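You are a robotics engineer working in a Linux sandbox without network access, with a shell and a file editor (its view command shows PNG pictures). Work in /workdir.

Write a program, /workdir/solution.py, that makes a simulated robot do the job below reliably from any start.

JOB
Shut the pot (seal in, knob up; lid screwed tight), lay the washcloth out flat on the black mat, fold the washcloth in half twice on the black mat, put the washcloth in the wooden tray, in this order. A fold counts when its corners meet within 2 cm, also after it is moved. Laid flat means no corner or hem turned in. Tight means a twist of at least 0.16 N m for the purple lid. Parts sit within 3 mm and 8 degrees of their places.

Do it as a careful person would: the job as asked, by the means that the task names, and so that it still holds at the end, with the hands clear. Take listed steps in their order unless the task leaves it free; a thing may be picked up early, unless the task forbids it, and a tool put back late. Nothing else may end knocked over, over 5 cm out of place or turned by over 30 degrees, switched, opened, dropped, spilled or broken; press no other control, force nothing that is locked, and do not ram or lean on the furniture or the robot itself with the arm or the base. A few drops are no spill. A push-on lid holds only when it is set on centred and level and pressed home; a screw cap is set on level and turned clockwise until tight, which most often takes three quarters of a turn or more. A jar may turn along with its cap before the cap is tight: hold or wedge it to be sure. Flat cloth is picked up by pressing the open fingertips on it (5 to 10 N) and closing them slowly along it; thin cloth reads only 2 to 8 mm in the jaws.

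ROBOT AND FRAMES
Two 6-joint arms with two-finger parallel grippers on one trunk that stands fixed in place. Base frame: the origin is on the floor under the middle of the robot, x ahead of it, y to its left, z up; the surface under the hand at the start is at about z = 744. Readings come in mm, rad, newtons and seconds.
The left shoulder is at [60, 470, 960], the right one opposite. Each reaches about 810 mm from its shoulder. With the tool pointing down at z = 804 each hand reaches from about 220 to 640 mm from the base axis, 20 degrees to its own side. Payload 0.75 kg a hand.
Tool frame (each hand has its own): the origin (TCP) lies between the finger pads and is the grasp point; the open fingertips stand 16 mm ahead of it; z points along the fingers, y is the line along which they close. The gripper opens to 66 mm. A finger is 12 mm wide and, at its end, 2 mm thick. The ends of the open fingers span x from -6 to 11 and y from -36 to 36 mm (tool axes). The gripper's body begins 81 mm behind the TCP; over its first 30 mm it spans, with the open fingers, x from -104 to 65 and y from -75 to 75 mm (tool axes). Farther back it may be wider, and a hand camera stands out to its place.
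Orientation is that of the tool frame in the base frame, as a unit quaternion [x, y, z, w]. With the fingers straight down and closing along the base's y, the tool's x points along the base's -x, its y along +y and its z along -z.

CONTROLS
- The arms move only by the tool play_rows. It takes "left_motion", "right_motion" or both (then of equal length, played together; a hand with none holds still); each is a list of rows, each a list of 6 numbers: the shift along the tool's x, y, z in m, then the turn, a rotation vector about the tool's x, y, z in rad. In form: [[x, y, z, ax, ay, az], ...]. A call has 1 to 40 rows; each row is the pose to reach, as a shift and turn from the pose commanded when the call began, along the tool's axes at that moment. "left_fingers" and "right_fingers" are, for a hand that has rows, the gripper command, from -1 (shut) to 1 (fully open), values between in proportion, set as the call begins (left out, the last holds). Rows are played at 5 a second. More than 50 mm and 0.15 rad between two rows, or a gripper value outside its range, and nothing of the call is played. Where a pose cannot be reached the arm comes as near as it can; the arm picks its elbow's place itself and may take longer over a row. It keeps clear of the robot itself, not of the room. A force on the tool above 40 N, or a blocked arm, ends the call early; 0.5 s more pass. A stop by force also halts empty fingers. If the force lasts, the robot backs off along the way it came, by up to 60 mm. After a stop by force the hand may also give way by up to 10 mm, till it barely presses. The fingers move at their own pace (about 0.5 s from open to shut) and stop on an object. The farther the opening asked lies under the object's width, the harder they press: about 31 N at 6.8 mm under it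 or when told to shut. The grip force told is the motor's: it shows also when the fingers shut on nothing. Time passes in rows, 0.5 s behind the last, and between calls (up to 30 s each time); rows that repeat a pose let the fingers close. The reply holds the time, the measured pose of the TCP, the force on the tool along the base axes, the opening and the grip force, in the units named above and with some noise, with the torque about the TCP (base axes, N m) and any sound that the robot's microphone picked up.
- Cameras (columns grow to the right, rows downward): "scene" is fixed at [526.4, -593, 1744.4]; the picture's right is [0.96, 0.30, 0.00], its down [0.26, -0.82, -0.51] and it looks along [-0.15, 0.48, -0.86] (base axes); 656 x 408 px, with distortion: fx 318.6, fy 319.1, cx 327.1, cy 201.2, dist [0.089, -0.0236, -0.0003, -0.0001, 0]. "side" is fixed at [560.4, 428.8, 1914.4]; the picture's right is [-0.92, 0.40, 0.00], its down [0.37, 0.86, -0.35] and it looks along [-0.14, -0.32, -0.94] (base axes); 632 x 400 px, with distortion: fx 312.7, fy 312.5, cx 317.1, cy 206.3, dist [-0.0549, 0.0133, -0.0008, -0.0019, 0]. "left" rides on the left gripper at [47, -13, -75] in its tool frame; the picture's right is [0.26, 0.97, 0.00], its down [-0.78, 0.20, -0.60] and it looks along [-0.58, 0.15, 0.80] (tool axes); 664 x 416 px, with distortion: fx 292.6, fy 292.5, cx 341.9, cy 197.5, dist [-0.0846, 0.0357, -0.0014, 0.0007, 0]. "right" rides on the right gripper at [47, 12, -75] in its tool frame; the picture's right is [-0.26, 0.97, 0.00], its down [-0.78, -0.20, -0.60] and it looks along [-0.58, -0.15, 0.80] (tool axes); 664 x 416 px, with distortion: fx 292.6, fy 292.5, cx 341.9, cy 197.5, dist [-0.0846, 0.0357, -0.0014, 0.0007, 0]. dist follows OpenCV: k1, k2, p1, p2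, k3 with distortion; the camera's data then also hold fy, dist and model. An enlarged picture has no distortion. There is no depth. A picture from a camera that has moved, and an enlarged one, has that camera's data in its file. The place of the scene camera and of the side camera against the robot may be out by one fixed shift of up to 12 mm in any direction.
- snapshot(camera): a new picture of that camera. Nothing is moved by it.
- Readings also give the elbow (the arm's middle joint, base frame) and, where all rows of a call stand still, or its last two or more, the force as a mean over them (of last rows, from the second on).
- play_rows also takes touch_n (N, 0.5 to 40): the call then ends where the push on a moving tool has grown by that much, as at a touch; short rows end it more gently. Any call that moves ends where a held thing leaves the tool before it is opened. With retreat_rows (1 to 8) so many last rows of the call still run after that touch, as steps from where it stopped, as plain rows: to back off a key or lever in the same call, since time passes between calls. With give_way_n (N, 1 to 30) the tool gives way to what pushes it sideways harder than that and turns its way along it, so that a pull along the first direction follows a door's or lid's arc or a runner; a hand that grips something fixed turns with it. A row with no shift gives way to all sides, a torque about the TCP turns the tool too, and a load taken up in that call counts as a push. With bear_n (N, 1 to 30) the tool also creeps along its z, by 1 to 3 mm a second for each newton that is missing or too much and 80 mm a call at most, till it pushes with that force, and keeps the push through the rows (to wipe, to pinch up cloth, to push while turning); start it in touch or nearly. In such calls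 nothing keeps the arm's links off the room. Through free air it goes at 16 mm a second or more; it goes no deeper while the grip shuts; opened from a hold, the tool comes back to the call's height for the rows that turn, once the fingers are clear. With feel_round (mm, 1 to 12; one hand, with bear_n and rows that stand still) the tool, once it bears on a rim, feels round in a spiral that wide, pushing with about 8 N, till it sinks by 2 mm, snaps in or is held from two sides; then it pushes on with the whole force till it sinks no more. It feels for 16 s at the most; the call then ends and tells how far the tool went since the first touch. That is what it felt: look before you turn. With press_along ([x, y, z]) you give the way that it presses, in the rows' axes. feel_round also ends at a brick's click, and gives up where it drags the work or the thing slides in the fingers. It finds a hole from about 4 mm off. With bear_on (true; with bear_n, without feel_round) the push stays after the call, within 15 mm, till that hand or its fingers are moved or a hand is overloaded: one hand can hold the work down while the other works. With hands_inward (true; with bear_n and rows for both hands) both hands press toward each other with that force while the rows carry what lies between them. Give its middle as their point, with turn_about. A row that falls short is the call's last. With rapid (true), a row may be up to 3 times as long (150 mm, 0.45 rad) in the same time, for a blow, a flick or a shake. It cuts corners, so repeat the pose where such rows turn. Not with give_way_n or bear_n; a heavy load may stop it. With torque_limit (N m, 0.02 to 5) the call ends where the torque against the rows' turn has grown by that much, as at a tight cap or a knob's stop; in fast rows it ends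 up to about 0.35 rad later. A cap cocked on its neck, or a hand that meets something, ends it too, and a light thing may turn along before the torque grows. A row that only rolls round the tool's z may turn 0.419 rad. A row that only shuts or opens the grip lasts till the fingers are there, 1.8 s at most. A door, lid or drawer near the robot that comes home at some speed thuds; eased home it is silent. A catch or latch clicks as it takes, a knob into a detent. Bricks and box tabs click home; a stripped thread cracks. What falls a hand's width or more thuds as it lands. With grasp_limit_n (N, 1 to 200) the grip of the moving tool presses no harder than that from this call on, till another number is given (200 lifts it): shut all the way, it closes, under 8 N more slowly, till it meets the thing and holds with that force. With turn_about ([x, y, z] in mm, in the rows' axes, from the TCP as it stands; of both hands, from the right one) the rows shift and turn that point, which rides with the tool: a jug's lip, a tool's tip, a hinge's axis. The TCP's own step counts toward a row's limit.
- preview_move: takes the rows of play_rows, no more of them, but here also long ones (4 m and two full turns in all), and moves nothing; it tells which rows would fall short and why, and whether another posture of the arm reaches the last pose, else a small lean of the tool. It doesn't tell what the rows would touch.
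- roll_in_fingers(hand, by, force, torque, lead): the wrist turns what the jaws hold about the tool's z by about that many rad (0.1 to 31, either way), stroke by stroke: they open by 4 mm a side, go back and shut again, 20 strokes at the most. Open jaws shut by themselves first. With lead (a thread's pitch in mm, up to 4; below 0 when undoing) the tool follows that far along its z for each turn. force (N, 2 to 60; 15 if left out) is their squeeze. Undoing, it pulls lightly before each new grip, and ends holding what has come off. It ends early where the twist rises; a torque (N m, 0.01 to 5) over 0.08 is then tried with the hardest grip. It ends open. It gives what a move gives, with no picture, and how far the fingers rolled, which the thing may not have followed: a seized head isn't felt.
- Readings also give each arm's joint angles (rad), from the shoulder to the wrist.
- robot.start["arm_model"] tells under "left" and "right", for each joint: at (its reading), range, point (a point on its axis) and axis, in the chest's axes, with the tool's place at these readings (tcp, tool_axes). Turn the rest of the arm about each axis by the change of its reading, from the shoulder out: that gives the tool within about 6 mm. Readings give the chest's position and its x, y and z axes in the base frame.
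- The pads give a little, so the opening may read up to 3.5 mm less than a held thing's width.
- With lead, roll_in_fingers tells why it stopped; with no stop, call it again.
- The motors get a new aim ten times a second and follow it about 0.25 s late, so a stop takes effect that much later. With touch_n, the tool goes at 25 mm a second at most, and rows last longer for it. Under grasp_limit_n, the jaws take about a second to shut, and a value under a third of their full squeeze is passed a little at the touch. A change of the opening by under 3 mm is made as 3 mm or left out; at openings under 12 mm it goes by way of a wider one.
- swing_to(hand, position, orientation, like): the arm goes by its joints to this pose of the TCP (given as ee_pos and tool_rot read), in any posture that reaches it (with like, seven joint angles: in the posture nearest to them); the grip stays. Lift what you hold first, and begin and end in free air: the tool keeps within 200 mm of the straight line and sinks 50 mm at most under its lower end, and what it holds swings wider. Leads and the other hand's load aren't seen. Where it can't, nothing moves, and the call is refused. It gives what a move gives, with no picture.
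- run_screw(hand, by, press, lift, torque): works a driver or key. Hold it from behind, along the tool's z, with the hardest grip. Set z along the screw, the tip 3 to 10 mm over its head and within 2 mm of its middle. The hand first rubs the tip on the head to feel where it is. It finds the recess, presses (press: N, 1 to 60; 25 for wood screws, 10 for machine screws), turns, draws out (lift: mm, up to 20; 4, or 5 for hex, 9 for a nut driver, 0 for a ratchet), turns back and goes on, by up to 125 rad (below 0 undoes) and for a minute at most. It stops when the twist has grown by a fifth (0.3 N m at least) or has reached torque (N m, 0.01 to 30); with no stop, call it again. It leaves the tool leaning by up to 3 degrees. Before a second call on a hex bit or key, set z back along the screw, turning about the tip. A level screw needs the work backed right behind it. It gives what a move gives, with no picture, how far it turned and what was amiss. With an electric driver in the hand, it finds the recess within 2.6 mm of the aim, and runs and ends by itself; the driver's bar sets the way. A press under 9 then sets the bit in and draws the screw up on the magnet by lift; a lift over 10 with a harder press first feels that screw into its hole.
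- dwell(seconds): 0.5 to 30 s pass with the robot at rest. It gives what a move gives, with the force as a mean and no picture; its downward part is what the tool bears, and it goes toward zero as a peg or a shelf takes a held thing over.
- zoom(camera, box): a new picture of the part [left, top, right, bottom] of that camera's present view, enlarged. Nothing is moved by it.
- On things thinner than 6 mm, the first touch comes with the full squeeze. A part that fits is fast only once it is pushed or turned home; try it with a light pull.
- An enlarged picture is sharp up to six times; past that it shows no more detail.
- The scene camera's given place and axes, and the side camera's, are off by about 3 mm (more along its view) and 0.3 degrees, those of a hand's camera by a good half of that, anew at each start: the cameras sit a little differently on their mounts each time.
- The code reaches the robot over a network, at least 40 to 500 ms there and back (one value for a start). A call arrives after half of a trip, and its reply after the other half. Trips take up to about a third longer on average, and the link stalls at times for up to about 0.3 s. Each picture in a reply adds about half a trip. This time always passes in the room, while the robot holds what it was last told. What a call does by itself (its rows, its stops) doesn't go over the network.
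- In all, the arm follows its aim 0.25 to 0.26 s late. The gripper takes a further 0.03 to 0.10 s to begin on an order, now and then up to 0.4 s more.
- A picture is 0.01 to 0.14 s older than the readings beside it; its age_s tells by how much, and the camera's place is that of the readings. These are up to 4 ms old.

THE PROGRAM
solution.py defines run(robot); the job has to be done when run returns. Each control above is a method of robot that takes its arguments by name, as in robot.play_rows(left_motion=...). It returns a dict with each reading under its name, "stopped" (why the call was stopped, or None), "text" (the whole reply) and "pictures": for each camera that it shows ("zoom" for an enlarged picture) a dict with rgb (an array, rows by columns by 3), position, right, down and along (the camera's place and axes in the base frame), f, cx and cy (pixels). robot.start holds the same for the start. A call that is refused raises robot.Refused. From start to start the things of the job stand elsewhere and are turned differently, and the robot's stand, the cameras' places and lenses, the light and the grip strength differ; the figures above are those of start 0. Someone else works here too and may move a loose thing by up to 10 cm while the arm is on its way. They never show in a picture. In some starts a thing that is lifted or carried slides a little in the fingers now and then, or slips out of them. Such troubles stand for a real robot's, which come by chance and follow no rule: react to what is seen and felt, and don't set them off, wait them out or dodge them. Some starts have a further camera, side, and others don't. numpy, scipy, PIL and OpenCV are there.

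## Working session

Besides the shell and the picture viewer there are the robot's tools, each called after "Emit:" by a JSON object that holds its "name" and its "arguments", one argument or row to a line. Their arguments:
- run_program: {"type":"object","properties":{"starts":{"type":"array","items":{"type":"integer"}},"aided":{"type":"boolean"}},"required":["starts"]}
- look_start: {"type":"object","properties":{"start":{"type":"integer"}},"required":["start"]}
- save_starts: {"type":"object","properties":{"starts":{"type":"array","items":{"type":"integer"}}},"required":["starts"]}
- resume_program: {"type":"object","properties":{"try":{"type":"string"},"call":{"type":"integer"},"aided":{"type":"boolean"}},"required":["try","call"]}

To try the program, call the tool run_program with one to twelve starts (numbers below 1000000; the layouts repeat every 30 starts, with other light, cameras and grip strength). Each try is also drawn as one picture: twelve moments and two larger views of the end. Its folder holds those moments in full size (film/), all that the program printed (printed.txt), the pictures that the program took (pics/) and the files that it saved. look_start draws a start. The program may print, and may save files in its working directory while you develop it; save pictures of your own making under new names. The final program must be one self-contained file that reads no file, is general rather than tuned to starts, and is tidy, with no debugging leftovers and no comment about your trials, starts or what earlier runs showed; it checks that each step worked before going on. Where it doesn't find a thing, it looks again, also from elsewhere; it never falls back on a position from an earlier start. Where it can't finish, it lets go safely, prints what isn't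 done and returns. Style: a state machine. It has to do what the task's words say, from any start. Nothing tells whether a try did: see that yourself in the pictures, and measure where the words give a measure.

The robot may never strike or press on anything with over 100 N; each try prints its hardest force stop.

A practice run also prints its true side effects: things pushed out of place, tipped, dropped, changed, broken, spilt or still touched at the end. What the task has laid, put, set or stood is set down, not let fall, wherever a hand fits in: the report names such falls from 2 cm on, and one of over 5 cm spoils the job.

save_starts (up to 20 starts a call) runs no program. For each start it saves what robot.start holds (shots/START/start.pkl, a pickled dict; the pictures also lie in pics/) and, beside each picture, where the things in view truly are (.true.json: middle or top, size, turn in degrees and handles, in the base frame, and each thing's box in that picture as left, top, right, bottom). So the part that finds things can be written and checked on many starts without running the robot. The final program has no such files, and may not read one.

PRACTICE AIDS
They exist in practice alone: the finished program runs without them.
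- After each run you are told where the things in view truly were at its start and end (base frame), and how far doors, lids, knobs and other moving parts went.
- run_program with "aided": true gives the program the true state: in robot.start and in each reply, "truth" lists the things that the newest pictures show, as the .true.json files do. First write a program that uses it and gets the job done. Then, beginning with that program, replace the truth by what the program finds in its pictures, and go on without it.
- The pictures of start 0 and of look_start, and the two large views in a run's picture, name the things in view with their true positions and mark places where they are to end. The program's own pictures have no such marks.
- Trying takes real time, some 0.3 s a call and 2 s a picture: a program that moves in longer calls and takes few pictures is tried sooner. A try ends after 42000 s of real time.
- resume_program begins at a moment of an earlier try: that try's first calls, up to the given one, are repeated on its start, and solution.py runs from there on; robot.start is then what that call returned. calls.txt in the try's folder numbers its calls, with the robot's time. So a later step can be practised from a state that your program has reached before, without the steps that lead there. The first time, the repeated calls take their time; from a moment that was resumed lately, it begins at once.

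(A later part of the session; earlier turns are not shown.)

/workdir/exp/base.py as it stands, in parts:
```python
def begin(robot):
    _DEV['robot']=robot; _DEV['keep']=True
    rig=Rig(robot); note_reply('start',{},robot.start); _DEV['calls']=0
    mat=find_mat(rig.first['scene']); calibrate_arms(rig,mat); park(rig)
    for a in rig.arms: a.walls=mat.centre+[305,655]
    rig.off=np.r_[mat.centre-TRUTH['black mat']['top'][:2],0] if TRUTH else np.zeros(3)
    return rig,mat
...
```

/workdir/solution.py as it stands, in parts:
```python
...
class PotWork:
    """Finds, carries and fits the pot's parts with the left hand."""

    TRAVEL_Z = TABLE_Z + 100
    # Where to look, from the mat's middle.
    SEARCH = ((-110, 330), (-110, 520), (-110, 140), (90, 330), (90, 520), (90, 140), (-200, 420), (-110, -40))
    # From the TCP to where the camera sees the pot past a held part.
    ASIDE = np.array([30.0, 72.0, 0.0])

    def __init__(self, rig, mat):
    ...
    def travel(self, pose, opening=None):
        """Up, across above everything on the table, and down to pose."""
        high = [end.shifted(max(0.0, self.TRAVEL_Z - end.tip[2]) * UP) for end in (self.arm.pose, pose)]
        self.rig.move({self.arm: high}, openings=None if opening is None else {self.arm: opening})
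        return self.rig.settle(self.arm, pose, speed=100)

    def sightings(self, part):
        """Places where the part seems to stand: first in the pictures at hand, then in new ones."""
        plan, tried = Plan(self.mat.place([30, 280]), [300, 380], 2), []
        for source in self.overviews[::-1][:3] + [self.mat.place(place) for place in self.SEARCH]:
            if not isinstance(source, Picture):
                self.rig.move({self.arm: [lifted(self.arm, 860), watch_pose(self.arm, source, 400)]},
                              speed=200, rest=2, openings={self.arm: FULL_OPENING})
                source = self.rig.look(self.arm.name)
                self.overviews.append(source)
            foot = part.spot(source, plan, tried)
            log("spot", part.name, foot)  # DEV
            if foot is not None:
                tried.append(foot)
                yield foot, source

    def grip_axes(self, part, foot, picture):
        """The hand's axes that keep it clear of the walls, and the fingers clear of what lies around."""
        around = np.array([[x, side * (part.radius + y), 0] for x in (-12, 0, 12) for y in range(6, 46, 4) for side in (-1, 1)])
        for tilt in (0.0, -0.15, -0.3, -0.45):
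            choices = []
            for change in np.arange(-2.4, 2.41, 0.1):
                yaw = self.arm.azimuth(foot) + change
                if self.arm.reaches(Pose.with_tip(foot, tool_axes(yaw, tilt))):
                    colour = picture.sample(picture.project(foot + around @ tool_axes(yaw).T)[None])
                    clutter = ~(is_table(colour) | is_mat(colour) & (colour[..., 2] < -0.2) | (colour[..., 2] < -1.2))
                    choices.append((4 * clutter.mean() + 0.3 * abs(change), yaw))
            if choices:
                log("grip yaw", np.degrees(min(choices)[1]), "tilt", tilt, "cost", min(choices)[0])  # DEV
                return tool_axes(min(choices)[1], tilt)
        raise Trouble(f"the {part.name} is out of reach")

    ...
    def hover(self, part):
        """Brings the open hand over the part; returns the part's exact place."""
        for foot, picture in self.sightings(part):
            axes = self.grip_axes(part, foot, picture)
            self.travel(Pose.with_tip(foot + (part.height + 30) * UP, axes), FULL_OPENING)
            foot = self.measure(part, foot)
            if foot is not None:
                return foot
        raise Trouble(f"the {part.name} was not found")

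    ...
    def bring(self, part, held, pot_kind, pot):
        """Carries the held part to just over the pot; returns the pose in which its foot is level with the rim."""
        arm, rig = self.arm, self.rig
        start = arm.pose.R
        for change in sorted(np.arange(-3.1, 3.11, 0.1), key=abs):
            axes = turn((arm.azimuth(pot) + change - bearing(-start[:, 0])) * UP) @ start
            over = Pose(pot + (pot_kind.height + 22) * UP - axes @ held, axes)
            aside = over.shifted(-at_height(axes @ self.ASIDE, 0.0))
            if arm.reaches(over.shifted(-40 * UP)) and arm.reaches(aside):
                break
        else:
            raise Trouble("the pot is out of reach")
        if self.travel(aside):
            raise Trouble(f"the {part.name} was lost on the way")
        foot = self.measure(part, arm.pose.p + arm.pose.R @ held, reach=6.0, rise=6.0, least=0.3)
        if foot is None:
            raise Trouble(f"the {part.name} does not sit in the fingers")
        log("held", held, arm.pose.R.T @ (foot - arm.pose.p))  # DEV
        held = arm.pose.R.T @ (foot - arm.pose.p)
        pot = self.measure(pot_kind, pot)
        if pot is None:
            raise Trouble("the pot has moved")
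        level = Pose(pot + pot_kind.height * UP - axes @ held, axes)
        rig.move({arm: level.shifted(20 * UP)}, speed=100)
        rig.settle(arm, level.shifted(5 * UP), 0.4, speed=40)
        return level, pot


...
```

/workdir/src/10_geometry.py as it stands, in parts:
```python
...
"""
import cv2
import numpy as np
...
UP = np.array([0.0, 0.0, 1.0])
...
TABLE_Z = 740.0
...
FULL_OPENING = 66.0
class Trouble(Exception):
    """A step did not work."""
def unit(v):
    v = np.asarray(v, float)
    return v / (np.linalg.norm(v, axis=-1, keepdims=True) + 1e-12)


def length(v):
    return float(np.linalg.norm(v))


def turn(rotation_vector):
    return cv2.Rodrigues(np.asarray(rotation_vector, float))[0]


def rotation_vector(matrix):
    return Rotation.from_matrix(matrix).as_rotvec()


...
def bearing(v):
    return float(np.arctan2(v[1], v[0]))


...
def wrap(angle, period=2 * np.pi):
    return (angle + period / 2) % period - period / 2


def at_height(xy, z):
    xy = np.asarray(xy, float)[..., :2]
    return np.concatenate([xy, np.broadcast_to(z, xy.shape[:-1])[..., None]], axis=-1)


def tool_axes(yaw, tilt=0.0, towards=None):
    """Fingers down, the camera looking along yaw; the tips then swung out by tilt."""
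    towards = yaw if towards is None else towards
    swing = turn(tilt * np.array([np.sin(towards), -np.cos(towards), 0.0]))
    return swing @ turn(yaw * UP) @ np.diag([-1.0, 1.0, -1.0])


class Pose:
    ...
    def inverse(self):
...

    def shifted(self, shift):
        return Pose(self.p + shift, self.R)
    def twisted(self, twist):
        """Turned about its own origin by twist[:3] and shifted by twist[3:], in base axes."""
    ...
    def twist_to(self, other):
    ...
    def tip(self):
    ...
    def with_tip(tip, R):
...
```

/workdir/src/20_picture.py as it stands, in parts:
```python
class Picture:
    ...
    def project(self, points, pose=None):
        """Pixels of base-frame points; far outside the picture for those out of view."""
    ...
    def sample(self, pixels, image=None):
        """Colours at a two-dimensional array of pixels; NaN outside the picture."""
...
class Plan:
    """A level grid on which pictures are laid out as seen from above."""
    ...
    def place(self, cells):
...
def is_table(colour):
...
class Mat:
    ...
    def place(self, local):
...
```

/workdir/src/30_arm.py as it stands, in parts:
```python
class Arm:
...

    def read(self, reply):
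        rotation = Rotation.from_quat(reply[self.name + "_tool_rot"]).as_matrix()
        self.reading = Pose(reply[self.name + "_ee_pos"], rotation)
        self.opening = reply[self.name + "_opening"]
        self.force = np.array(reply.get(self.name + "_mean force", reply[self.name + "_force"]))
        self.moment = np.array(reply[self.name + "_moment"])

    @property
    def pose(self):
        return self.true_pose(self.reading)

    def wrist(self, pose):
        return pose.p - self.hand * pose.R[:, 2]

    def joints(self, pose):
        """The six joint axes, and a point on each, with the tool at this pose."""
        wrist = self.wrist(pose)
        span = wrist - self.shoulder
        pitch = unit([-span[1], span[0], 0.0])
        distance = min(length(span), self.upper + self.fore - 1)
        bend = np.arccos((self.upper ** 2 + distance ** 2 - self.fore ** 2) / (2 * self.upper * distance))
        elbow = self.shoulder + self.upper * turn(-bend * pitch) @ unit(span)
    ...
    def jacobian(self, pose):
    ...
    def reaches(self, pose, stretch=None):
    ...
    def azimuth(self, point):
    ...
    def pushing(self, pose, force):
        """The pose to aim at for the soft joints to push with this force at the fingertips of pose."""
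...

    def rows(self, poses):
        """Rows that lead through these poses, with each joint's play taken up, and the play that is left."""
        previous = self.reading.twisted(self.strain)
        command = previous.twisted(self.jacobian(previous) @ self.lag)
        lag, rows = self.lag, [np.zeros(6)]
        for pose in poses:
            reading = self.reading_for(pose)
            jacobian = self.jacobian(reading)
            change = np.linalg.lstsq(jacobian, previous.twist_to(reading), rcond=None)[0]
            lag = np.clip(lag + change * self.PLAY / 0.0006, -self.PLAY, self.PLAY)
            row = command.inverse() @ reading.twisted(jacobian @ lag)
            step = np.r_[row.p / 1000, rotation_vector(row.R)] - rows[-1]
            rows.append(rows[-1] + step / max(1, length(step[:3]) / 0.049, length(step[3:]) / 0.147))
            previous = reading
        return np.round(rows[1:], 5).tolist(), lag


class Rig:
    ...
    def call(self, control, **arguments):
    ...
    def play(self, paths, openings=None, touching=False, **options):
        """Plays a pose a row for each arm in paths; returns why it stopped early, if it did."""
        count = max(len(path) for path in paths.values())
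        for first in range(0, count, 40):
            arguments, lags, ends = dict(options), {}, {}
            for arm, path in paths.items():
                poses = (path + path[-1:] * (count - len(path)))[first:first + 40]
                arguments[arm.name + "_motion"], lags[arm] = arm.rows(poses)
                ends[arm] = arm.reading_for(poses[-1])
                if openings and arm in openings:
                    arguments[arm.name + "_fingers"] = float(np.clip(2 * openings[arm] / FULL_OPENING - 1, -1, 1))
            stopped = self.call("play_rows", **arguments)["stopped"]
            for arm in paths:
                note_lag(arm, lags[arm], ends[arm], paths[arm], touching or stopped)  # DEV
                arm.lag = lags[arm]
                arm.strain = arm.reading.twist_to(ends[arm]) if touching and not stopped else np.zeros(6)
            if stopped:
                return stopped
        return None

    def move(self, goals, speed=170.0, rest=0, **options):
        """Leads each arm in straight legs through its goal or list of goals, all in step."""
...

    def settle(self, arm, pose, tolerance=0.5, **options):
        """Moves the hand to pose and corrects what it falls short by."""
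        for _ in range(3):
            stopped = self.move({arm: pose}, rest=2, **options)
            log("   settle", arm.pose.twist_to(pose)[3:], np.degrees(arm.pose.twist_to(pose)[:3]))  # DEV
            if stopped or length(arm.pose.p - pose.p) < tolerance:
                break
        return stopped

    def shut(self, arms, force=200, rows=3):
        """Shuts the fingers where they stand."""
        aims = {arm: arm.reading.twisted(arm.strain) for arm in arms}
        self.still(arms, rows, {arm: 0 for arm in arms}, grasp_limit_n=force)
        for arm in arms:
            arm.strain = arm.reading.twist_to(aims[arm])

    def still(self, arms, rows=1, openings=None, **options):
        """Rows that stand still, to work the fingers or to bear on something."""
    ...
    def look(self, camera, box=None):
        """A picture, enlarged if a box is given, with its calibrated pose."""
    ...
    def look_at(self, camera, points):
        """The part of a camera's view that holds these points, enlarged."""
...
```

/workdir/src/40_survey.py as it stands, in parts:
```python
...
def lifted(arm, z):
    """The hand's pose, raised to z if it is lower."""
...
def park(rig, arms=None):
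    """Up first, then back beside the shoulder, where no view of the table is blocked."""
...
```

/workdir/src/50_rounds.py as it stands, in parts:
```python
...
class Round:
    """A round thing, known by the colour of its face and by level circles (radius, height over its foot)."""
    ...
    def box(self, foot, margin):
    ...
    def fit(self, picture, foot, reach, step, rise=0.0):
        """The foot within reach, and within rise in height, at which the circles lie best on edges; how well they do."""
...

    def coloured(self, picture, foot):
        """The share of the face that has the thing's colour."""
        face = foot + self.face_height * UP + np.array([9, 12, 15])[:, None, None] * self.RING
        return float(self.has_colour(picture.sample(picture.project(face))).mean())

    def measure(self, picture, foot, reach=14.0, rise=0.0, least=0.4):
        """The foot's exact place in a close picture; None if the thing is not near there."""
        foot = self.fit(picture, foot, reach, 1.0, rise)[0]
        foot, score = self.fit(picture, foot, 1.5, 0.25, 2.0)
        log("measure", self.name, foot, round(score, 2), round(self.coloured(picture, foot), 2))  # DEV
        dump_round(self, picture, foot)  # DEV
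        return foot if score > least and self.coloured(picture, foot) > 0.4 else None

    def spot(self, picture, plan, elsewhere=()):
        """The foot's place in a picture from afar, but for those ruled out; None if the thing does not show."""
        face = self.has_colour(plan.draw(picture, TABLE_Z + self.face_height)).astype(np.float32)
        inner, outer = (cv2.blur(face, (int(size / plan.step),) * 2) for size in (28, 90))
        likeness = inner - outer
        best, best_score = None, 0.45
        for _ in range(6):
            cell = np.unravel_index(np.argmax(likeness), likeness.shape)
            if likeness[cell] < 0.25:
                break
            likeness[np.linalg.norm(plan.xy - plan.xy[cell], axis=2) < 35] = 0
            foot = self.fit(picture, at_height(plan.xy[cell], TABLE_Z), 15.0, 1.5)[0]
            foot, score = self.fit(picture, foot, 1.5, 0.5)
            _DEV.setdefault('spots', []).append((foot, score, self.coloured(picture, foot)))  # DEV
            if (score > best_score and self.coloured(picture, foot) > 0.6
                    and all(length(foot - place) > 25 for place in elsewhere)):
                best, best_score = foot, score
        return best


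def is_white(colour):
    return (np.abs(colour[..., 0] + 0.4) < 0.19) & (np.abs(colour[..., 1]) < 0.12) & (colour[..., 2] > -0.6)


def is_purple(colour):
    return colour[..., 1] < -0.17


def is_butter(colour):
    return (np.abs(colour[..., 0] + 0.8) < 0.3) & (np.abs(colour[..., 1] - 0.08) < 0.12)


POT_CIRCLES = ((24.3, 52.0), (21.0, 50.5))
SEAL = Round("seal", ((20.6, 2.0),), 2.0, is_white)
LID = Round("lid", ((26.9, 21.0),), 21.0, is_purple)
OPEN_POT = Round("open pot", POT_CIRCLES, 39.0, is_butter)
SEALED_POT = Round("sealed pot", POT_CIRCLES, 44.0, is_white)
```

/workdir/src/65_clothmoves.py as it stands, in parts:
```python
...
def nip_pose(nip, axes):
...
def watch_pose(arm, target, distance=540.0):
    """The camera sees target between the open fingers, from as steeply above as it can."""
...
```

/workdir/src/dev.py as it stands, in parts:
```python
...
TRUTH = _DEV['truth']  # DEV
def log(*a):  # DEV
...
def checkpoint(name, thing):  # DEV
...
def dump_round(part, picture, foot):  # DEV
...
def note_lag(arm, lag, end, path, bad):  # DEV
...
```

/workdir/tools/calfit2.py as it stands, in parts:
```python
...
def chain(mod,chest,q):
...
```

```bash
cd /workdir && python3 - <<'E'
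s=open('src/30_arm.py').read()
s=s.replace('''            step = np.r_[row.p / 1000, rotation_vector(row.R)] - rows[-1]
''','''            spin = rotation_vector(row.R)
            spin += 2 * np.pi * unit(spin) * np.round((rows[-1][3:] - spin) @ unit(spin) / (2 * np.pi))
            step = np.r_[row.p / 1000, spin] - rows[-1]
''')
old=s[s.index('            stopped = self.call("play_rows", **arguments)["stopped"]'):s.index('            if stopped:\n                return stopped')]
s=s.replace(old,'''            reply = self.call("play_rows", **arguments)
            stopped = reply["stopped"] or next((key for key in reply if "out of reach" in key), None)
            for arm in paths:
                note_lag(arm, lags[arm], ends[arm], paths[arm], touching or stopped)  # DEV
                if not stopped:
                    arm.lag, arm.strain = lags[arm], touching * arm.reading.twist_to(ends[arm])
                elif "row's line" in stopped:
                    arm.lag = lags[arm]
                else:
                    arm.lag, arm.strain = np.zeros(6), np.zeros(6)
''')
s=s.replace("def settle(self, arm, pose, tolerance=0.5","def settle(self, arm, pose, tolerance=1.2")
s=s.replace('''    def shut(self, arms''','''    def press(self, arm, pose, force):
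        """Presses down on what the hand meets at pose, till about that force is read."""
        asked = 0.7 * force
        for _ in range(3):
            stopped = self.move({arm: arm.pushing(pose, -asked * UP)}, speed=40, rest=2, touching=True)
            log("   press", asked, arm.force, pose.twist_to(arm.pose)[3:])  # DEV
            if stopped or force - arm.force[2] < 2:
                break
            asked += force - arm.force[2]
        return stopped

    def ease(self, arms):
        """Takes the push off without moving the hands."""
        motions = {}
        for arm in arms:
            row = arm.command.inverse() @ arm.reading
            whole = np.r_[row.p / 1000, rotation_vector(row.R)]
            motions[arm.name + "_motion"] = [(whole * share).tolist() for share in (0.25, 0.5, 0.75, 1.0)]
            arm.lag, arm.strain = np.zeros(6), np.zeros(6)
        self.call("play_rows", **motions)

    def shut(self, arms''')
s=s.replace('''    def rows(self, poses):''','''    @property
    def command(self):
        """What the motors were last told, as a reading."""
        free = self.reading.twisted(self.strain)
        return free.twisted(self.jacobian(free) @ self.lag)

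    def rows(self, poses):''')
s=s.replace('''        previous = self.reading.twisted(self.strain)
        command = previous.twisted(self.jacobian(previous) @ self.lag)
''','''        previous, command = self.reading.twisted(self.strain), self.command
''')
open('src/30_arm.py','w').write(s)
s=open('src/50_rounds.py').read()
a=s.index('    def measure(self'); b=s.index('    def spot(')
s=s[:a]+'''    def measure(self, picture, foot, reach=14.0, rise=0.0, held=False):
        """The foot's exact place in a close picture; None if the thing is not near there."""
        foot = self.fit(picture, foot, reach, 1.0, rise)[0]
        foot, score = self.fit(picture, foot, 1.5, 0.25, 2.0)
        log("measure", self.name, foot, round(score, 2), round(self.coloured(picture, foot), 2))  # DEV
        dump_round(self, picture, foot)  # DEV
        if held:
            return foot if score > 0.22 else None
        return foot if score > 0.4 and self.coloured(picture, foot) > 0.3 else None

'''+s[b:]
s=s.replace('''    def coloured(self, picture, foot):
        """The share of the face that has the thing's colour."""''','''    def coloured(self, picture, foot, has_colour=None):
        """The share of the face that has the thing's colour, or another."""''').replace("float(self.has_colour(picture.sample(picture.project(face))).mean())","float((has_colour or self.has_colour)(picture.sample(picture.project(face))).mean())")
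s=s[:s.index('def is_white')]+'''def is_white(colour):
    return (np.abs(colour[..., 0] + 0.42) < 0.21) & (np.abs(colour[..., 1]) < 0.12) & (colour[..., 2] > -0.75)


def is_purple(colour):
    return colour[..., 1] < -0.17


def is_butter(colour):
    return (np.abs(colour[..., 0] + 0.9) < 0.27) & (np.abs(colour[..., 1] - 0.08) < 0.12)


SEAL = Round("seal", ((20.6, 2.0),), 2.0, is_white)
LID = Round("lid", ((26.9, 21.0),), 21.0, is_purple)
POT = Round("pot", ((24.3, 52.0), (21.0, 50.5)), 43.0, lambda colour: is_white(colour) | is_butter(colour))
CAPPED_POT = Round("capped pot", ((26.9, 66.0),), 66.0, is_purple)


'''
open('src/50_rounds.py','w').write(s)
E
cat > src/55_pot.py <<'E'
class PotWork:
    """Finds, carries and fits the pot's parts with the left hand."""

    TRAVEL_Z = TABLE_Z + 105
    # Where to look, from the mat's middle.
    SEARCH = ((-110, 330), (-110, 520), (-110, 140), (90, 330), (90, 520), (90, 140), (-200, 420), (-110, -40))
    # From the TCP to where the camera sees the pot past a held part.
    ASIDE = np.array([28.0, 72.0, 0.0])
    KNOB_WIDTH, KNOB_HEIGHT, SEAL_DEPTH = 12.4, 12.0, 6.0
    LID_WIDTH, LID_DEPTH, THREAD_PITCH = 55.0, 5.0, 4.0
    TIGHT = 0.2
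    ROOM_TO_TURN = 105.0

    def __init__(self, rig, mat):
        self.rig, self.mat, self.arm = rig, mat, rig.left
        self.overviews = []
        self.pot = None
        self.taken_from = None

    def travel(self, pose, opening=None):
        """Up, across above everything on the table, and down to pose."""
        high = [end.shifted(max(0.0, self.TRAVEL_Z - end.tip[2]) * UP) for end in (self.arm.pose, pose)]
        halfway = self.axes_between(*high)
        return self.rig.move({self.arm: [high[0], halfway, high[1], pose]}, rest=2,
                             openings=None if opening is None else {self.arm: opening})

    def axes_between(self, first, second):
        """Halfway from one pose to the other, turning the way that the wrist can."""
        rolls = [wrap(bearing(pose.R[:, 1]) - np.pi / 2 - self.arm.azimuth(pose.p)) for pose in (first, second)]
        middle = (first.p + second.p) / 2
        return Pose(middle, tool_axes(self.arm.azimuth(middle) + np.mean(rolls)))

    def sightings(self, part):
        """Places where the part seems to stand: first in the pictures at hand, then in new ones."""
        plan, tried = Plan(self.mat.place([30, 280]), [300, 380], 2), []
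        for source in self.overviews[::-1][:3] + [self.mat.place(place) for place in self.SEARCH]:
            if not isinstance(source, Picture):
                self.rig.move({self.arm: [lifted(self.arm, 860), watch_pose(self.arm, source, 400)]},
                              speed=200, rest=2, openings={self.arm: FULL_OPENING})
                source = self.rig.look(self.arm.name)
                self.overviews.append(source)
            foot = part.spot(source, plan, tried)
            log("spot", part.name, foot)  # DEV
            if foot is not None:
                tried.append(foot)
                yield foot, source

    def grip_axes(self, part, foot, picture=None):
        """The hand's axes that keep it clear of the walls, and the fingers clear of what the picture shows."""
        around = np.array([[x, side * (part.radius + y), 0.0]
                           for x in (-12, 0, 12) for y in range(6, 46, 4) for side in (-1, 1)])
        for tilt in (0.0, -0.15, -0.3, -0.45):
            choices = []
            for change in np.arange(-2.4, 2.41, 0.1):
                yaw, cost = self.arm.azimuth(foot) + change, 0.3 * abs(change)
                if picture is not None:
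                    colour = picture.sample(picture.project(foot + around @ tool_axes(yaw).T)[None])
                    cost += 4 * (~(is_table(colour) | (colour[..., 2] < -0.3) & ~is_purple(colour))).mean()
                if self.arm.reaches(Pose.with_tip(foot, tool_axes(yaw, tilt))):
                    choices.append((cost, yaw))
            if choices:
                log("grip yaw", np.degrees(min(choices)[1]), "tilt", tilt, "cost", min(choices)[0])  # DEV
                return tool_axes(min(choices)[1], tilt)
        raise Trouble(f"the {part.name} is out of reach")

    def measure(self, part, foot, **options):
        self.close_up = self.rig.look_at(self.arm.name, part.box(foot, 14))
        return part.measure(self.close_up, foot, **options)

    def hover(self, part, known=None):
        """Brings the open hand over the part, trying a known place first; returns the part's exact place."""
        for foot, picture in chain([] if known is None else [(known, None)], self.sightings(part)):
            above = foot + (part.height + 30) * UP
            if length(self.arm.pose.tip - above) > 12 or self.arm.opening < FULL_OPENING - 5:
                self.travel(Pose.with_tip(above, self.grip_axes(part, foot, picture)), FULL_OPENING)
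            foot = self.measure(part, at_height(foot, TABLE_Z), rise=2.0)
            if foot is not None:
                return foot
        raise Trouble(f"the {part.name} was not found")

    def grasp(self, foot, axes, clear_height, grip_height, width):
        """Shuts the fingers on a round thing at grip_height over its foot; returns the foot in the tool frame."""
        arm, rig = self.arm, self.rig
        grip = Pose.with_tip(foot + grip_height * UP, axes)
        above = grip.shifted((clear_height - grip_height + 6) * UP)
        rig.move({arm: [self.axes_between(arm.pose, above.shifted(20 * UP)), above.shifted(20 * UP), above]},
                 speed=100, rest=2, openings={arm: width + 18})
        rig.move({arm: grip}, speed=50, rest=2)
        log("   grasp", arm.pose.twist_to(grip)[3:], arm.force)  # DEV
        if length(arm.pose.p - grip.p) > 4.5:
            raise Trouble("the fingers came down on something")
        if length(arm.pose.p - grip.p) > 1.8:
            rig.settle(arm, grip, 1.8, speed=40)
        rig.shut([arm])
        log("   shut", arm.opening)  # DEV
        if abs(arm.opening + 1.5 - width) > 4:
            raise Trouble("the fingers did not close on the part")
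        return arm.pose.R.T @ (foot - arm.pose.p)

    def pick(self, part, grip_height, width):
        held = self.grasp(self.hover(part), self.arm.pose.R, part.height, grip_height, width)
        self.taken_from = self.arm.pose
        return held

    def let_go(self, opening=FULL_OPENING):
        self.rig.ease([self.arm])
        self.rig.still([self.arm], 2, {self.arm: opening})
        self.rig.move({self.arm: self.arm.pose.shifted(42 * UP)}, speed=80, rest=1)
        self.taken_from = None

    def put_back(self):
        """Sets a part that is still in the fingers down where it was taken."""
        if self.taken_from is not None and self.arm.opening > 6:
            self.travel(self.taken_from.shifted(25 * UP))
            self.rig.move({self.arm: self.taken_from}, speed=30, rest=1, touching=True)
        self.let_go(min(FULL_OPENING, self.arm.opening + 12))

    def bring(self, part, held, roll):
        """Carries the held part to just over the pot; returns the pose in which its foot is level with the rim."""
        arm, rig = self.arm, self.rig
        start = arm.pose.R
        for change in sorted(np.arange(-2.4, 2.41, 0.1), key=lambda angle: abs(angle - roll)):
            axes = turn((arm.azimuth(self.pot) + change - bearing(-start[:, 0])) * UP) @ start
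            over = Pose(self.pot + (POT.height + 22) * UP - axes @ held, axes)
            aside = over.shifted(-at_height(axes @ self.ASIDE, 0.0))
            if arm.reaches(over.shifted(-40 * UP)) and arm.reaches(aside):
                break
        else:
            raise Trouble("the pot is out of reach")
        if self.travel(aside):
            raise Trouble(f"the {part.name} did not get to the pot")
        foot = self.measure(part, arm.pose.p + arm.pose.R @ held, reach=6.0, rise=6.0, held=True)
        if foot is None:
            raise Trouble(f"the {part.name} does not sit in the fingers")
        log("held", held, arm.pose.R.T @ (foot - arm.pose.p))  # DEV
        held = arm.pose.R.T @ (foot - arm.pose.p)
        pot = self.measure(POT, self.pot)
        if pot is None:
            raise Trouble("the pot has moved")
        self.pot = pot
        level = Pose(pot + POT.height * UP - axes @ held, axes)
        rig.move({arm: [level.shifted(22 * UP), level.shifted(8 * UP)]}, speed=80, rest=2)
        if rig.settle(arm, level.shifted(3 * UP), speed=40):
            raise Trouble(f"the {part.name} did not get to the pot")
        return level

    def find_open_pot(self):
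        """Looks into the pot; True if the seal is not in it."""
        self.pot = self.hover(POT, self.pot)
        return POT.coloured(self.close_up, self.pot, is_butter) > POT.coloured(self.close_up, self.pot, is_white)

    def insert_seal(self):
        level = self.bring(SEAL, self.pick(SEAL, 4.5, self.KNOB_WIDTH), 0.0)
        seat = level.shifted(-self.SEAL_DEPTH * UP)
        self.rig.move({self.arm: seat}, speed=25, rest=1, touching=True)
        self.rig.press(self.arm, seat, 28)
        self.let_go(24)

    def press_seal(self):
        """Presses on the knob with the shut fingers and so feels whether the seal is home."""
        arm, rig = self.arm, self.rig
        top = self.pot + (POT.height - self.SEAL_DEPTH + self.KNOB_HEIGHT) * UP
        touch = nip_pose(top, arm.pose.R)
        rig.move({arm: touch.shifted(12 * UP)}, speed=80, rest=2, openings={arm: 0})
        rig.settle(arm, touch.shifted(6 * UP), 1.8, speed=40)
        rig.press(arm, touch, 32)
        rise = arm.pose.p[2] - touch.p[2]
        log("knob rise", rise)  # DEV
        self.let_go(0)
        if rise > 2.0:
            raise Trouble("the seal is not home")

    def make_room(self):
        """Shifts the pot from a wall that would keep the hand from turning."""
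        shift = at_height(np.minimum(self.arm.walls - self.ROOM_TO_TURN - self.pot[:2], 0.0), 0.0)
        if length(shift) > 5:
            self.grasp(self.hover(POT, self.pot), self.arm.pose.R, POT.height + 8, 28.0, self.LID_WIDTH - 1)
            start = self.arm.pose
            self.rig.move({self.arm: [start.shifted(4 * UP), start.shifted(shift + 4 * UP), start.shifted(shift)]},
                          speed=50, rest=2)
            self.let_go()
            self.pot = self.hover(POT, self.pot + shift)

    def set_lid_on(self):
        level = self.bring(LID, self.pick(LID, 6.0, self.LID_WIDTH), 2.4)
        seat = level.shifted(-self.LID_DEPTH * UP)
        self.rig.move({self.arm: seat}, speed=25, rest=1, touching=True)
        self.rig.press(self.arm, seat, 10)
        log("lid rise", self.arm.pose.p[2] - seat.p[2])  # DEV
        if self.arm.pose.p[2] - seat.p[2] > 2.8:
            raise Trouble("the lid did not go over the neck")
        self.taken_from = None

    def free_rolls(self, tip):
        """The longest run of angles from the arm's own heading, clockwise, at which the hand has room."""
        runs = [[]]
        for change in np.arange(2.4, -2.41, -0.12):
            if self.arm.reaches(Pose.with_tip(tip, tool_axes(self.arm.azimuth(tip) + change))):
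                runs[-1].append(change)
            else:
                runs.append([])
        if max(map(len, runs)) < 5:
            raise Trouble("there is no room to turn the lid")
        return max(runs, key=len)

    def grasp_lid(self):
        self.pot = self.hover(CAPPED_POT, self.pot)
        axes = tool_axes(self.arm.azimuth(self.pot) + self.free_rolls(self.pot + 50 * UP)[0])
        self.grasp(self.pot, axes, CAPPED_POT.height, CAPPED_POT.height - 14, self.LID_WIDTH)

    def turn_lid(self):
        """One clockwise stroke, pressing the pot onto the table so that it stays; True if the lid came tight."""
        arm = self.arm
        grip = arm.pose
        roll = wrap(bearing(-grip.R[:, 0]) - arm.azimuth(grip.p))
        stroke = max(0.5, roll - self.free_rolls(grip.tip)[-1])
        self.rig.press(arm, grip, 35)
        pushed = arm.aim
        path = [Pose(pushed.p - self.THREAD_PITCH * angle / (2 * np.pi) * UP * 0.7, pushed.R @ turn(angle * UP))
                for angle in np.linspace(0, stroke, int(stroke / 0.12) + 2)[1:]]
        stopped = self.rig.play({arm: path}, touching=True, torque_limit=self.TIGHT)
        log("stroke", np.degrees(stroke), "turned", np.degrees(roll - wrap(bearing(-arm.pose.R[:, 0]) - arm.azimuth(grip.p))), arm.force, arm.moment * 100, arm.pose.tip - self.pot)  # DEV
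        return "torque" in (stopped or "")


E
sed -i 's/^import cv2$/from itertools import chain\n\nimport cv2/' src/10_geometry.py
cat > exp/p4.py <<'E'
def tr(rig,*names):
    for n in names: t=TRUTH[n]; log('  T',n[-4:],t['centre'],'yaw',t['yaw'],'tilt',t['tilt'],t['foot_top_z'])
def main(robot):
    rig,mat=begin(robot); L,R=rig.arms; W=PotWork(rig,mat); POTN='body butter pot'
    for k in range(3):
        try:
            if W.find_open_pot(): W.insert_seal()
            if not W.find_open_pot(): W.press_seal(); break
        except Trouble as t: log('TROUBLE',t); W.put_back()
    tr(rig,POTN,'white seal'); W.make_room()
    for k in range(3):
        try: W.pot=W.hover(POT,W.pot); W.set_lid_on(); break
        except Trouble as t: log('TROUBLE',t); W.put_back()
    for k in range(4):
        if k: W.grasp_lid()
        tight=W.turn_lid(); rig.look('left'); tr(rig,POTN,'purple lid')
        if tight: break
        W.let_go()
    M=[]
    for i in range(6):
        rig.call('play_rows',left_motion=[[0,0,0,0,0,.1]]); M.append((round(L.force[2]),round(L.moment[2]*100)))
    log('slip',M); rig.look('left'); tr(rig,POTN,'purple lid')
    W.let_go(); log('end',W.hover(CAPPED_POT,W.pot)); park(rig,[L]); checkpoint('pot',(rig,mat))
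E
./mk exp/base.py exp/p4.py
```

```text
(no output)
```

Emit:
{"name": "run_program", "arguments": {
  "starts": [0,2,3,11,17],
  "aided": true
}}

```text
start 0: the program ran to its end; ended at 182 s after 109 calls; force stops 0; side effects: none; picture: runs/032_start0/film.png
truly, at the start (base frame, mm): body butter pot middle [329.0, 371.0, 766.0], turned -95.0 degrees; white seal middle [410.0, 619.0, 746.0], turned 43.0 degrees; purple lid middle [315.0, 464.0, 750.0], turned -130.0 degrees; washcloth middle [557.0, 480.0, 757.0], its own corners [[566.0, 472.0, 741.0], [602.0, 387.0, 741.0], [498.0, 544.0, 741.0], [534.0, 624.0, 746.0]], 30% lying open; black mat top [490.0, 50.0, 744.0], turned -90.0 degrees; cloth tray top [495.0, -363.0, 746.0], turned -90.0 degrees
truly, at the end (base frame, mm): body butter pot middle [305.0, 320.0, 766.0], turned -150.0 degrees; white seal middle [305.0, 320.0, 792.0], turned -65.0 degrees; purple lid middle [305.0, 320.0, 795.0], turned 20.0 degrees; washcloth middle [557.0, 480.0, 757.0], its own corners [[566.0, 472.0, 741.0], [602.0, 387.0, 741.0], [498.0, 544.0, 741.0], [534.0, 624.0, 746.0]], 30% lying open; black mat top [490.0, 50.0, 744.0], turned -90.0 degrees; cloth tray top [495.0, -363.0, 746.0], turned -90.0 degrees; wooden tray middle [495.0, -363.0, 754.0], turned -90.0 degrees

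start 2: the program ran to its end; ended at 236 s after 133 calls; force stops 0; side effects: none; picture: runs/032_start2/film.png
truly, at the start (base frame, mm): body butter pot middle [317.0, 628.0, 766.0], turned -85.0 degrees; white seal middle [350.0, 352.0, 746.0], turned 7.0 degrees; purple lid middle [325.0, 471.0, 750.0], turned 90.0 degrees; washcloth middle [563.0, 427.0, 763.0], its own corners [[598.0, 436.0, 748.0], [598.0, 324.0, 752.0], [485.0, 411.0, 744.0], [493.0, 538.0, 746.0]], 24% lying open; black mat top [490.0, 50.0, 744.0], turned -90.0 degrees; cloth tray top [509.0, -322.0, 746.0], turned -94.0 degrees
truly, at the end (base frame, mm): body butter pot middle [311.0, 589.0, 766.0], turned -128.0 degrees; white seal middle [349.0, 354.0, 746.0], turned 7.0 degrees; purple lid middle [311.0, 589.0, 795.0], turned 137.0 degrees; washcloth middle [563.0, 427.0, 763.0], its own corners [[598.0, 436.0, 748.0], [598.0, 324.0, 752.0], [485.0, 411.0, 744.0], [493.0, 538.0, 746.0]], 24% lying open; black mat top [490.0, 50.0, 744.0], turned -90.0 degrees; cloth tray top [509.0, -322.0, 746.0], turned -94.0 degrees; wooden tray middle [509.0, -322.0, 754.0], turned -94.0 degrees

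start 3: the program ran to its end; ended at 122 s after 83 calls; force stops 0; side effects: none; picture: runs/032_start3/film.png
truly, at the start (base frame, mm): body butter pot middle [446.0, 355.0, 766.0], turned 69.0 degrees; white seal middle [415.0, 537.0, 746.0], turned -52.0 degrees; purple lid middle [506.0, 480.0, 751.0], turned 1.0 degrees; washcloth middle [615.0, 383.0, 757.0], its own corners [[627.0, 353.0, 745.0], [673.0, 286.0, 741.0], [544.0, 415.0, 745.0], [616.0, 527.0, 743.0]], 33% lying open; black mat top [590.0, 0.0, 744.0], turned -90.0 degrees; cloth tray top [541.0, -382.0, 746.0], turned -90.0 degrees
truly, at the end (base frame, mm): body butter pot middle [437.0, 358.0, 766.0], turned 18.0 degrees; white seal middle [437.0, 359.0, 792.0], turned -131.0 degrees; purple lid middle [437.0, 358.0, 795.0], turned -140.0 degrees; washcloth middle [615.0, 383.0, 757.0], its own corners [[627.0, 353.0, 745.0], [673.0, 286.0, 741.0], [543.0, 415.0, 745.0], [616.0, 527.0, 743.0]], 33% lying open; black mat top [590.0, 0.0, 744.0], turned -90.0 degrees; cloth tray top [541.0, -382.0, 746.0], turned -90.0 degrees; wooden tray middle [541.0, -382.0, 754.0], turned -90.0 degrees

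start 11: the program ran to its end; ended at 239 s after 119 calls; force stops 0; side effects: none; picture: runs/032_start11/film.png
truly, at the start (base frame, mm): body butter pot middle [298.0, 301.0, 766.0], turned -161.0 degrees; white seal middle [233.0, 428.0, 746.0], turned 97.0 degrees; purple lid middle [333.0, 467.0, 750.0], turned -138.0 degrees; washcloth middle [534.0, 377.0, 756.0], its own corners [[569.0, 379.0, 746.0], [573.0, 287.0, 741.0], [475.0, 414.0, 741.0], [500.0, 529.0, 744.0]], 29% lying open; black mat top [440.0, 0.0, 744.0], turned -90.0 degrees; cloth tray top [498.0, -369.0, 746.0], turned -84.0 degrees
truly, at the end (base frame, mm): body butter pot middle [271.0, 331.0, 766.0], turned 34.0 degrees; white seal middle [271.0, 331.0, 792.0], turned -95.0 degrees; purple lid middle [271.0, 331.0, 793.0], turned 51.0 degrees; washcloth middle [534.0, 377.0, 756.0], its own corners [[569.0, 379.0, 746.0], [573.0, 287.0, 741.0], [475.0, 414.0, 741.0], [500.0, 529.0, 744.0]], 29% lying open; black mat top [440.0, 0.0, 744.0], turned -90.0 degrees; cloth tray top [498.0, -369.0, 746.0], turned -84.0 degrees; wooden tray middle [498.0, -369.0, 754.0], turned -84.0 degrees

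start 17: the program ran to its end; ended at 141 s after 94 calls; force stops 1, the hardest at 44 N; side effects: none; picture: runs/032_start17/film.png
truly, at the start (base frame, mm): body butter pot middle [381.0, 340.0, 766.0], turned 1.0 degrees; white seal middle [367.0, 270.0, 746.0], turned -107.0 degrees; purple lid middle [412.0, 439.0, 750.0], turned 103.0 degrees; washcloth middle [634.0, 390.0, 760.0], its own corners [[635.0, 375.0, 741.0], [657.0, 295.0, 741.0], [556.0, 441.0, 741.0], [628.0, 523.0, 742.0]], 27% lying open; black mat top [540.0, 0.0, 744.0], turned -90.0 degrees; cloth tray top [494.0, -378.0, 746.0], turned -89.0 degrees
truly, at the end (base frame, mm): body butter pot middle [374.0, 347.0, 766.0], turned -59.0 degrees; white seal middle [374.0, 347.0, 792.0], turned -133.0 degrees; purple lid middle [374.0, 347.0, 794.0], turned 132.0 degrees; washcloth middle [634.0, 390.0, 760.0], its own corners [[635.0, 375.0, 741.0], [657.0, 295.0, 741.0], [556.0, 441.0, 741.0], [628.0, 523.0, 742.0]], 27% lying open; black mat top [540.0, 0.0, 744.0], turned -90.0 degrees; cloth tray top [494.0, -378.0, 746.0], turned -89.0 degrees; wooden tray middle [494.0, -378.0, 754.0], turned -89.0 degrees
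```

```bash
cd /workdir && W=200 ./lg 032_start0 | grep -v "calibrate\|spot\|grip yaw"; W=150 ./lg 032_start2 032_start3 032_start11 032_start17| grep "==\|TROUB\|rise\|stroke\|slip\| T \|stopped:\|Error\|Trouble\|end\|real"
```

```text
== 032_start0
[23 30s] measure pot [306.7 371.8 740. ] 0.07 0.0
[29 41s] measure pot [300.5 305.8 740. ] 0.62 1.0
[31 46s] measure seal [395.1 623.1 739.5] 0.85 1.0
[33 49s]    grasp [-4.5 -1.3 -1.2] [-2.6 -1.6  2.1]
[33 49s] TROUBLE the fingers came down on something
[38 58s] measure pot [300.5 305.8 740. ] 0.65 1.0
[40 62s] measure seal [395. 623. 740.] 0.82 1.0
[42 66s]    grasp [-3.4 -0.9 -1.1] [-4.2 -2.9  2.3]
[43 67s]    settle [-0.3 -0.8  0. ] [-0.1 -0.   0.2]
[44 69s]    shut 11.3
[46 74s] measure seal [282.5 237.1 806.8] 0.44 0.47
[46 74s] held [-0.  -1.4 20.2] [ 1.1  0.2 23.2]
[47 74s] measure pot [300.  305.8 740. ] 0.61 1.0
[49 78s]    settle [ 0.3 -0.9  0.7] [ 0.1 -0.1 -0.3]
[51 82s]    press 19.6 [ 1.9 -1.2 22. ] [0.4 0.  0.1]
[52 83s]    press 25.58 [ 2.7 -1.4 22.8] [ 0.3  0.1 -0.2]
[53 84s]    press 30.83 [ 4.8 -3.  23.4] [ 0.2  0.6 -1. ]
[58 91s] measure pot [300.5 305.8 740. ] 0.56 1.0
[60 94s]    settle [ 0.5 -0.2  1.4] [-0.  -0.  -0.2]
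[61 96s]    press 22.4 [-2.7  1.6 33.7] [-1.6  1.5  1.9]
[61 96s] knob rise 1.91
[64 100s]   T  pot [314.0, 306.0, 766.0] yaw -94.0 tilt 0 [740.0, 792.0]
[64 100s]   T seal [314.0, 306.0, 792.0] yaw -9.0 tilt 0 [786.0, 798.0]
[66 102s] measure pot [300.7 306.  740. ] 0.55 1.0
[68 106s] measure lid [300.7 465.  739.5] 0.77 1.0
[70 110s]    grasp [-0.3 -1.3 -0.3] [1.  0.2 2.5]
[71 111s]    shut 52.6
[73 117s] measure lid [363.5 350.9 813.6] 0.5 1.0
[73 117s] held [-0.4 -1.3 21.8] [ 0.  -0.6 21.3]
[74 117s] measure pot [301.2 305.3 740. ] 0.57 1.0
[76 121s]    settle [-1.   0.5 -0.4] [-0.   0.1 -0.2]
[78 124s]    press 7.0 [ 0.1  0.2 13.4] [0.1 1.4 1. ]
[78 124s] lid rise 0.99
[79 126s]    press 24.5 [ 3.4 -2.2 21.1] [ 0.2  1.7 -0.8]
[80 127s]    press 38.45 [ 4.9 -2.7 31.2] [-0.2  2.2 -1.6]
[81 128s]    press 42.27 [ 5.1 -2.8 31.2] [-0.3  2.5 -2.7]
[82 138s] stroke 274.47 turned 274.53 [ 5.8 -4.6 27. ] [-7. -4. 12.] [-4.3  6.  44.3]
[83 138s]   T  pot [310.0, 312.0, 766.0] yaw -99.0 tilt 0 [740.0, 792.0]
[83 138s]   T  lid [310.0, 312.0, 795.0] yaw 79.0 tilt 0 [784.0, 805.0]
[87 143s] measure capped pot [297.5 311.8 740. ] 0.69 1.0
[90 156s]    grasp [ 0.1  0.8 -0.4] [ 0.6 -0.1  2.3]
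[91 157s]    shut 53.0
[92 159s]    press 24.5 [ 3.1 -2.  20.9] [ 0.   0.1 -1.2]
[93 160s]    press 38.64 [ 5.9 -3.6 22.5] [-4.1  3.2 -7.5]
[94 162s]    press 51.17 [ 6.6 -4.3 27.4] [-4.5  3.7 -8.5]
[95 164s]    stopped: stopped in row 4 (left hand): the torque grew by the amount asked; the commanded pose is now the measured one
[95 164s] stroke 275.33 turned 14.05 [-0.3 -1.5  3.4] [ -7. -12.  -5.] [-5.7  5.8 42. ]
[96 164s]   T  pot [305.0, 318.0, 766.0] yaw -116.0 tilt 0 [740.0, 792.0]
[96 164s]   T  lid [305.0, 318.0, 795.0] yaw 54.0 tilt 0 [784.0, 806.0]
[102 170s] slip [(0, 9), (4, 4), (1, 6), (4, 5), (3, 6), (2, 4)]
[103 170s]   T  pot [305.0, 320.0, 766.0] yaw -150.0 tilt 1 [740.0, 793.0]
[103 170s]   T  lid [306.0, 320.0, 795.0] yaw 21.0 tilt 1 [784.0, 806.0]
[108 179s] measure capped pot [290.3 320.  740.5] 0.75 1.0
[108 179s] end [290.3 320.  740.5]
[109 182s] real seconds 154.57
== 032_start2
[30 47s] TROUBLE the pot is out of reach
[42 71s] TROUBLE the pot is out of reach
[56 98s] TROUBLE the pot is out of reach
[61 107s]   T  pot [317.0, 628.0, 766.0] yaw -85.0 tilt 0 [740.0, 792.0]
[61 107s]   T seal [349.0, 354.0, 746.0] yaw 7.0 tilt 0 [740.0, 752.0]
[91 160s] lid rise 0.08
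[95 170s] stroke 148.98 turned 148.24 [ 2.   0.3 34.8] [-5. 11.  6.] [-1.2 -2.1 45.2]
[96 170s]   T  pot [315.0, 591.0, 766.0] yaw -87.0 tilt 0 [740.0, 792.0]
[96 170s]   T  lid [315.0, 591.0, 796.0] yaw -36.0 tilt 0 [786.0, 807.0]
[107 196s] stroke 151.0 turned 149.86 [ 0.5 -0.7 29.8] [ -6. -24.   6.] [-0.9 -0.9 49.4]
[108 196s]   T  pot [315.0, 591.0, 766.0] yaw -86.0 tilt 0 [740.0, 792.0]
[108 196s]   T  lid [315.0, 591.0, 794.0] yaw 175.0 tilt 0 [784.0, 805.0]
[119 218s]    stopped: stopped in row 3 (left hand): the torque grew by the amount asked; the commanded pose is now the measured one
[119 218s] stroke 151.27 turned 12.55 [-1.2 -1.4  4.8] [-13. -16.  -3.] [-7.4 -4.2 42.5]
[120 218s]   T  pot [311.0, 589.0, 766.0] yaw -94.0 tilt 0 [740.0, 792.0]
[120 218s]   T  lid [311.0, 589.0, 795.0] yaw 170.0 tilt 0 [784.0, 805.0]
[126 225s] slip [(4, 4), (4, 2), (6, 9), (7, 3), (5, 11), (6, 8)]
[127 225s]   T  pot [311.0, 589.0, 766.0] yaw -128.0 tilt 1 [740.0, 793.0]
[127 225s]   T  lid [311.0, 589.0, 795.0] yaw 137.0 tilt 1 [784.0, 806.0]
[132 233s] end [314.6 599.6 739. ]
[133 236s] real seconds 181.37
== 032_start3
[44 56s] knob rise 0.34
[47 60s]   T  pot [447.0, 355.0, 766.0] yaw 69.0 tilt 0 [740.0, 792.0]
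[47 60s]   T seal [447.0, 355.0, 792.0] yaw -79.0 tilt 0 [786.0, 798.0]
[65 87s] lid rise 1.49
[69 104s]    stopped: stopped in row 40 (left hand): the torque grew by the amount asked; the commanded pose is now the measured one
[69 104s] stroke 275.22 turned 258.54 [ 0.1 -0.6  2.3] [ 5.  3. -5.] [-6.   5.1 40. ]
[70 104s]   T  pot [438.0, 355.0, 766.0] yaw 52.0 tilt 0 [740.0, 792.0]
[70 104s]   T  lid [438.0, 355.0, 795.0] yaw -106.0 tilt 0 [785.0, 806.0]
[76 110s] slip [(0, 2), (1, 6), (5, 6), (4, 7), (2, 0), (3, 6)]
[77 110s]   T  pot [437.0, 359.0, 766.0] yaw 18.0 tilt 1 [740.0, 793.0]
[77 110s]   T  lid [437.0, 359.0, 796.0] yaw -140.0 tilt 1 [785.0, 807.0]
[82 120s] end [433.8 367.3 741.5]
[83 122s] real seconds 100.57
== 032_start11
[45 70s] knob rise 1.49
[48 75s]   T  pot [298.0, 301.0, 766.0] yaw -161.0 tilt 0 [740.0, 792.0]
[48 75s]   T seal [298.0, 301.0, 792.0] yaw 70.0 tilt 0 [786.0, 798.0]
[62 100s] lid rise 0.28
[66 113s] stroke 274.78 turned 275.02 [ 5.4 -3.4 24.1] [-8. -3. -2.] [-3.5  2.9 45.7]
[67 113s]   T  pot [294.0, 304.0, 766.0] yaw -164.0 tilt 0 [740.0, 792.0]
[67 113s]   T  lid [294.0, 304.0, 795.0] yaw 24.0 tilt 0 [784.0, 805.0]
[79 149s] stroke 275.29 turned 272.77 [ 3.1  1.4 20.8] [-22.  -8.  21.] [-4.5  9.1 42.6]
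[80 149s]   T  pot [291.0, 313.0, 766.0] yaw 101.0 tilt 0 [740.0, 792.0]
[80 149s]   T  lid [291.0, 313.0, 793.0] yaw 118.0 tilt 0 [782.0, 803.0]
[92 189s] stroke 274.77 turned 273.61 [ 0.4 -0.2 14.8] [-14.  -8.  14.] [-14.8  12.3  34.5]
[93 189s]   T  pot [277.0, 325.0, 766.0] yaw -175.0 tilt 0 [740.0, 792.0]
[93 189s]   T  lid [277.0, 325.0, 793.0] yaw -158.0 tilt 0 [782.0, 803.0]
[105 221s]    stopped: stopped in row 20 (left hand): the torque grew by the amount asked; the commanded pose is now the measured one
[105 221s] stroke 275.08 turned 127.42 [ 0.7 -0.3  2.7] [ 17.  -9. -12.] [-7.2  7.3 44. ]
[106 221s]   T  pot [271.0, 331.0, 766.0] yaw 67.0 tilt 0 [740.0, 792.0]
[106 221s]   T  lid [271.0, 331.0, 793.0] yaw 84.0 tilt 0 [782.0, 804.0]
[112 228s] slip [(5, 8), (3, 7), (8, 10), (7, 15), (6, 5), (6, 12)]
[113 228s]   T  pot [271.0, 331.0, 766.0] yaw 34.0 tilt 1 [740.0, 793.0]
[113 228s]   T  lid [271.0, 332.0, 793.0] yaw 51.0 tilt 1 [782.0, 804.0]
[118 237s] end [261.6 339.  738. ]
[119 239s] real seconds 211.18
== 032_start17
[46 59s]    stopped: stopped in row 6 (left hand): the force on the tool passed its limit at 44 N (the readings are from after the stop); the commande
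[46 59s] knob rise 0.7
[49 63s]   T  pot [381.0, 339.0, 766.0] yaw 2.0 tilt 0 [740.0, 792.0]
[49 63s]   T seal [380.0, 339.0, 792.0] yaw -73.0 tilt 0 [786.0, 798.0]
[63 85s] lid rise 0.31
[67 97s] stroke 275.19 turned 274.21 [ 2.7 -0.2 29. ] [-28. -20.   3.] [-1.2  0.6 50.6]
[68 97s]   T  pot [379.0, 339.0, 766.0] yaw 1.0 tilt 0 [740.0, 792.0]
[68 97s]   T  lid [379.0, 339.0, 795.0] yaw -51.0 tilt 0 [784.0, 805.0]
[80 125s]    stopped: stopped in row 22 (left hand): the torque grew by the amount asked; the commanded pose is now the measured one
[80 125s] stroke 275.06 turned 141.93 [-0.6 -0.2  2.2] [-1.  7. -5.] [-5.5  4.  40.4]
[81 125s]   T  pot [373.0, 344.0, 766.0] yaw -25.0 tilt 0 [740.0, 792.0]
[81 125s]   T  lid [373.0, 344.0, 794.0] yaw 166.0 tilt 0 [783.0, 804.0]
[87 131s] slip [(4, 10), (3, 6), (3, 5), (3, 0), (3, 7), (4, 4)]
[88 131s]   T  pot [375.0, 347.0, 766.0] yaw -58.0 tilt 1 [740.0, 793.0]
[88 131s]   T  lid [375.0, 347.0, 794.0] yaw 133.0 tilt 1 [783.0, 805.0]
[93 138s] end [378.  337.6 739. ]
[94 140s] real seconds 119.6
```

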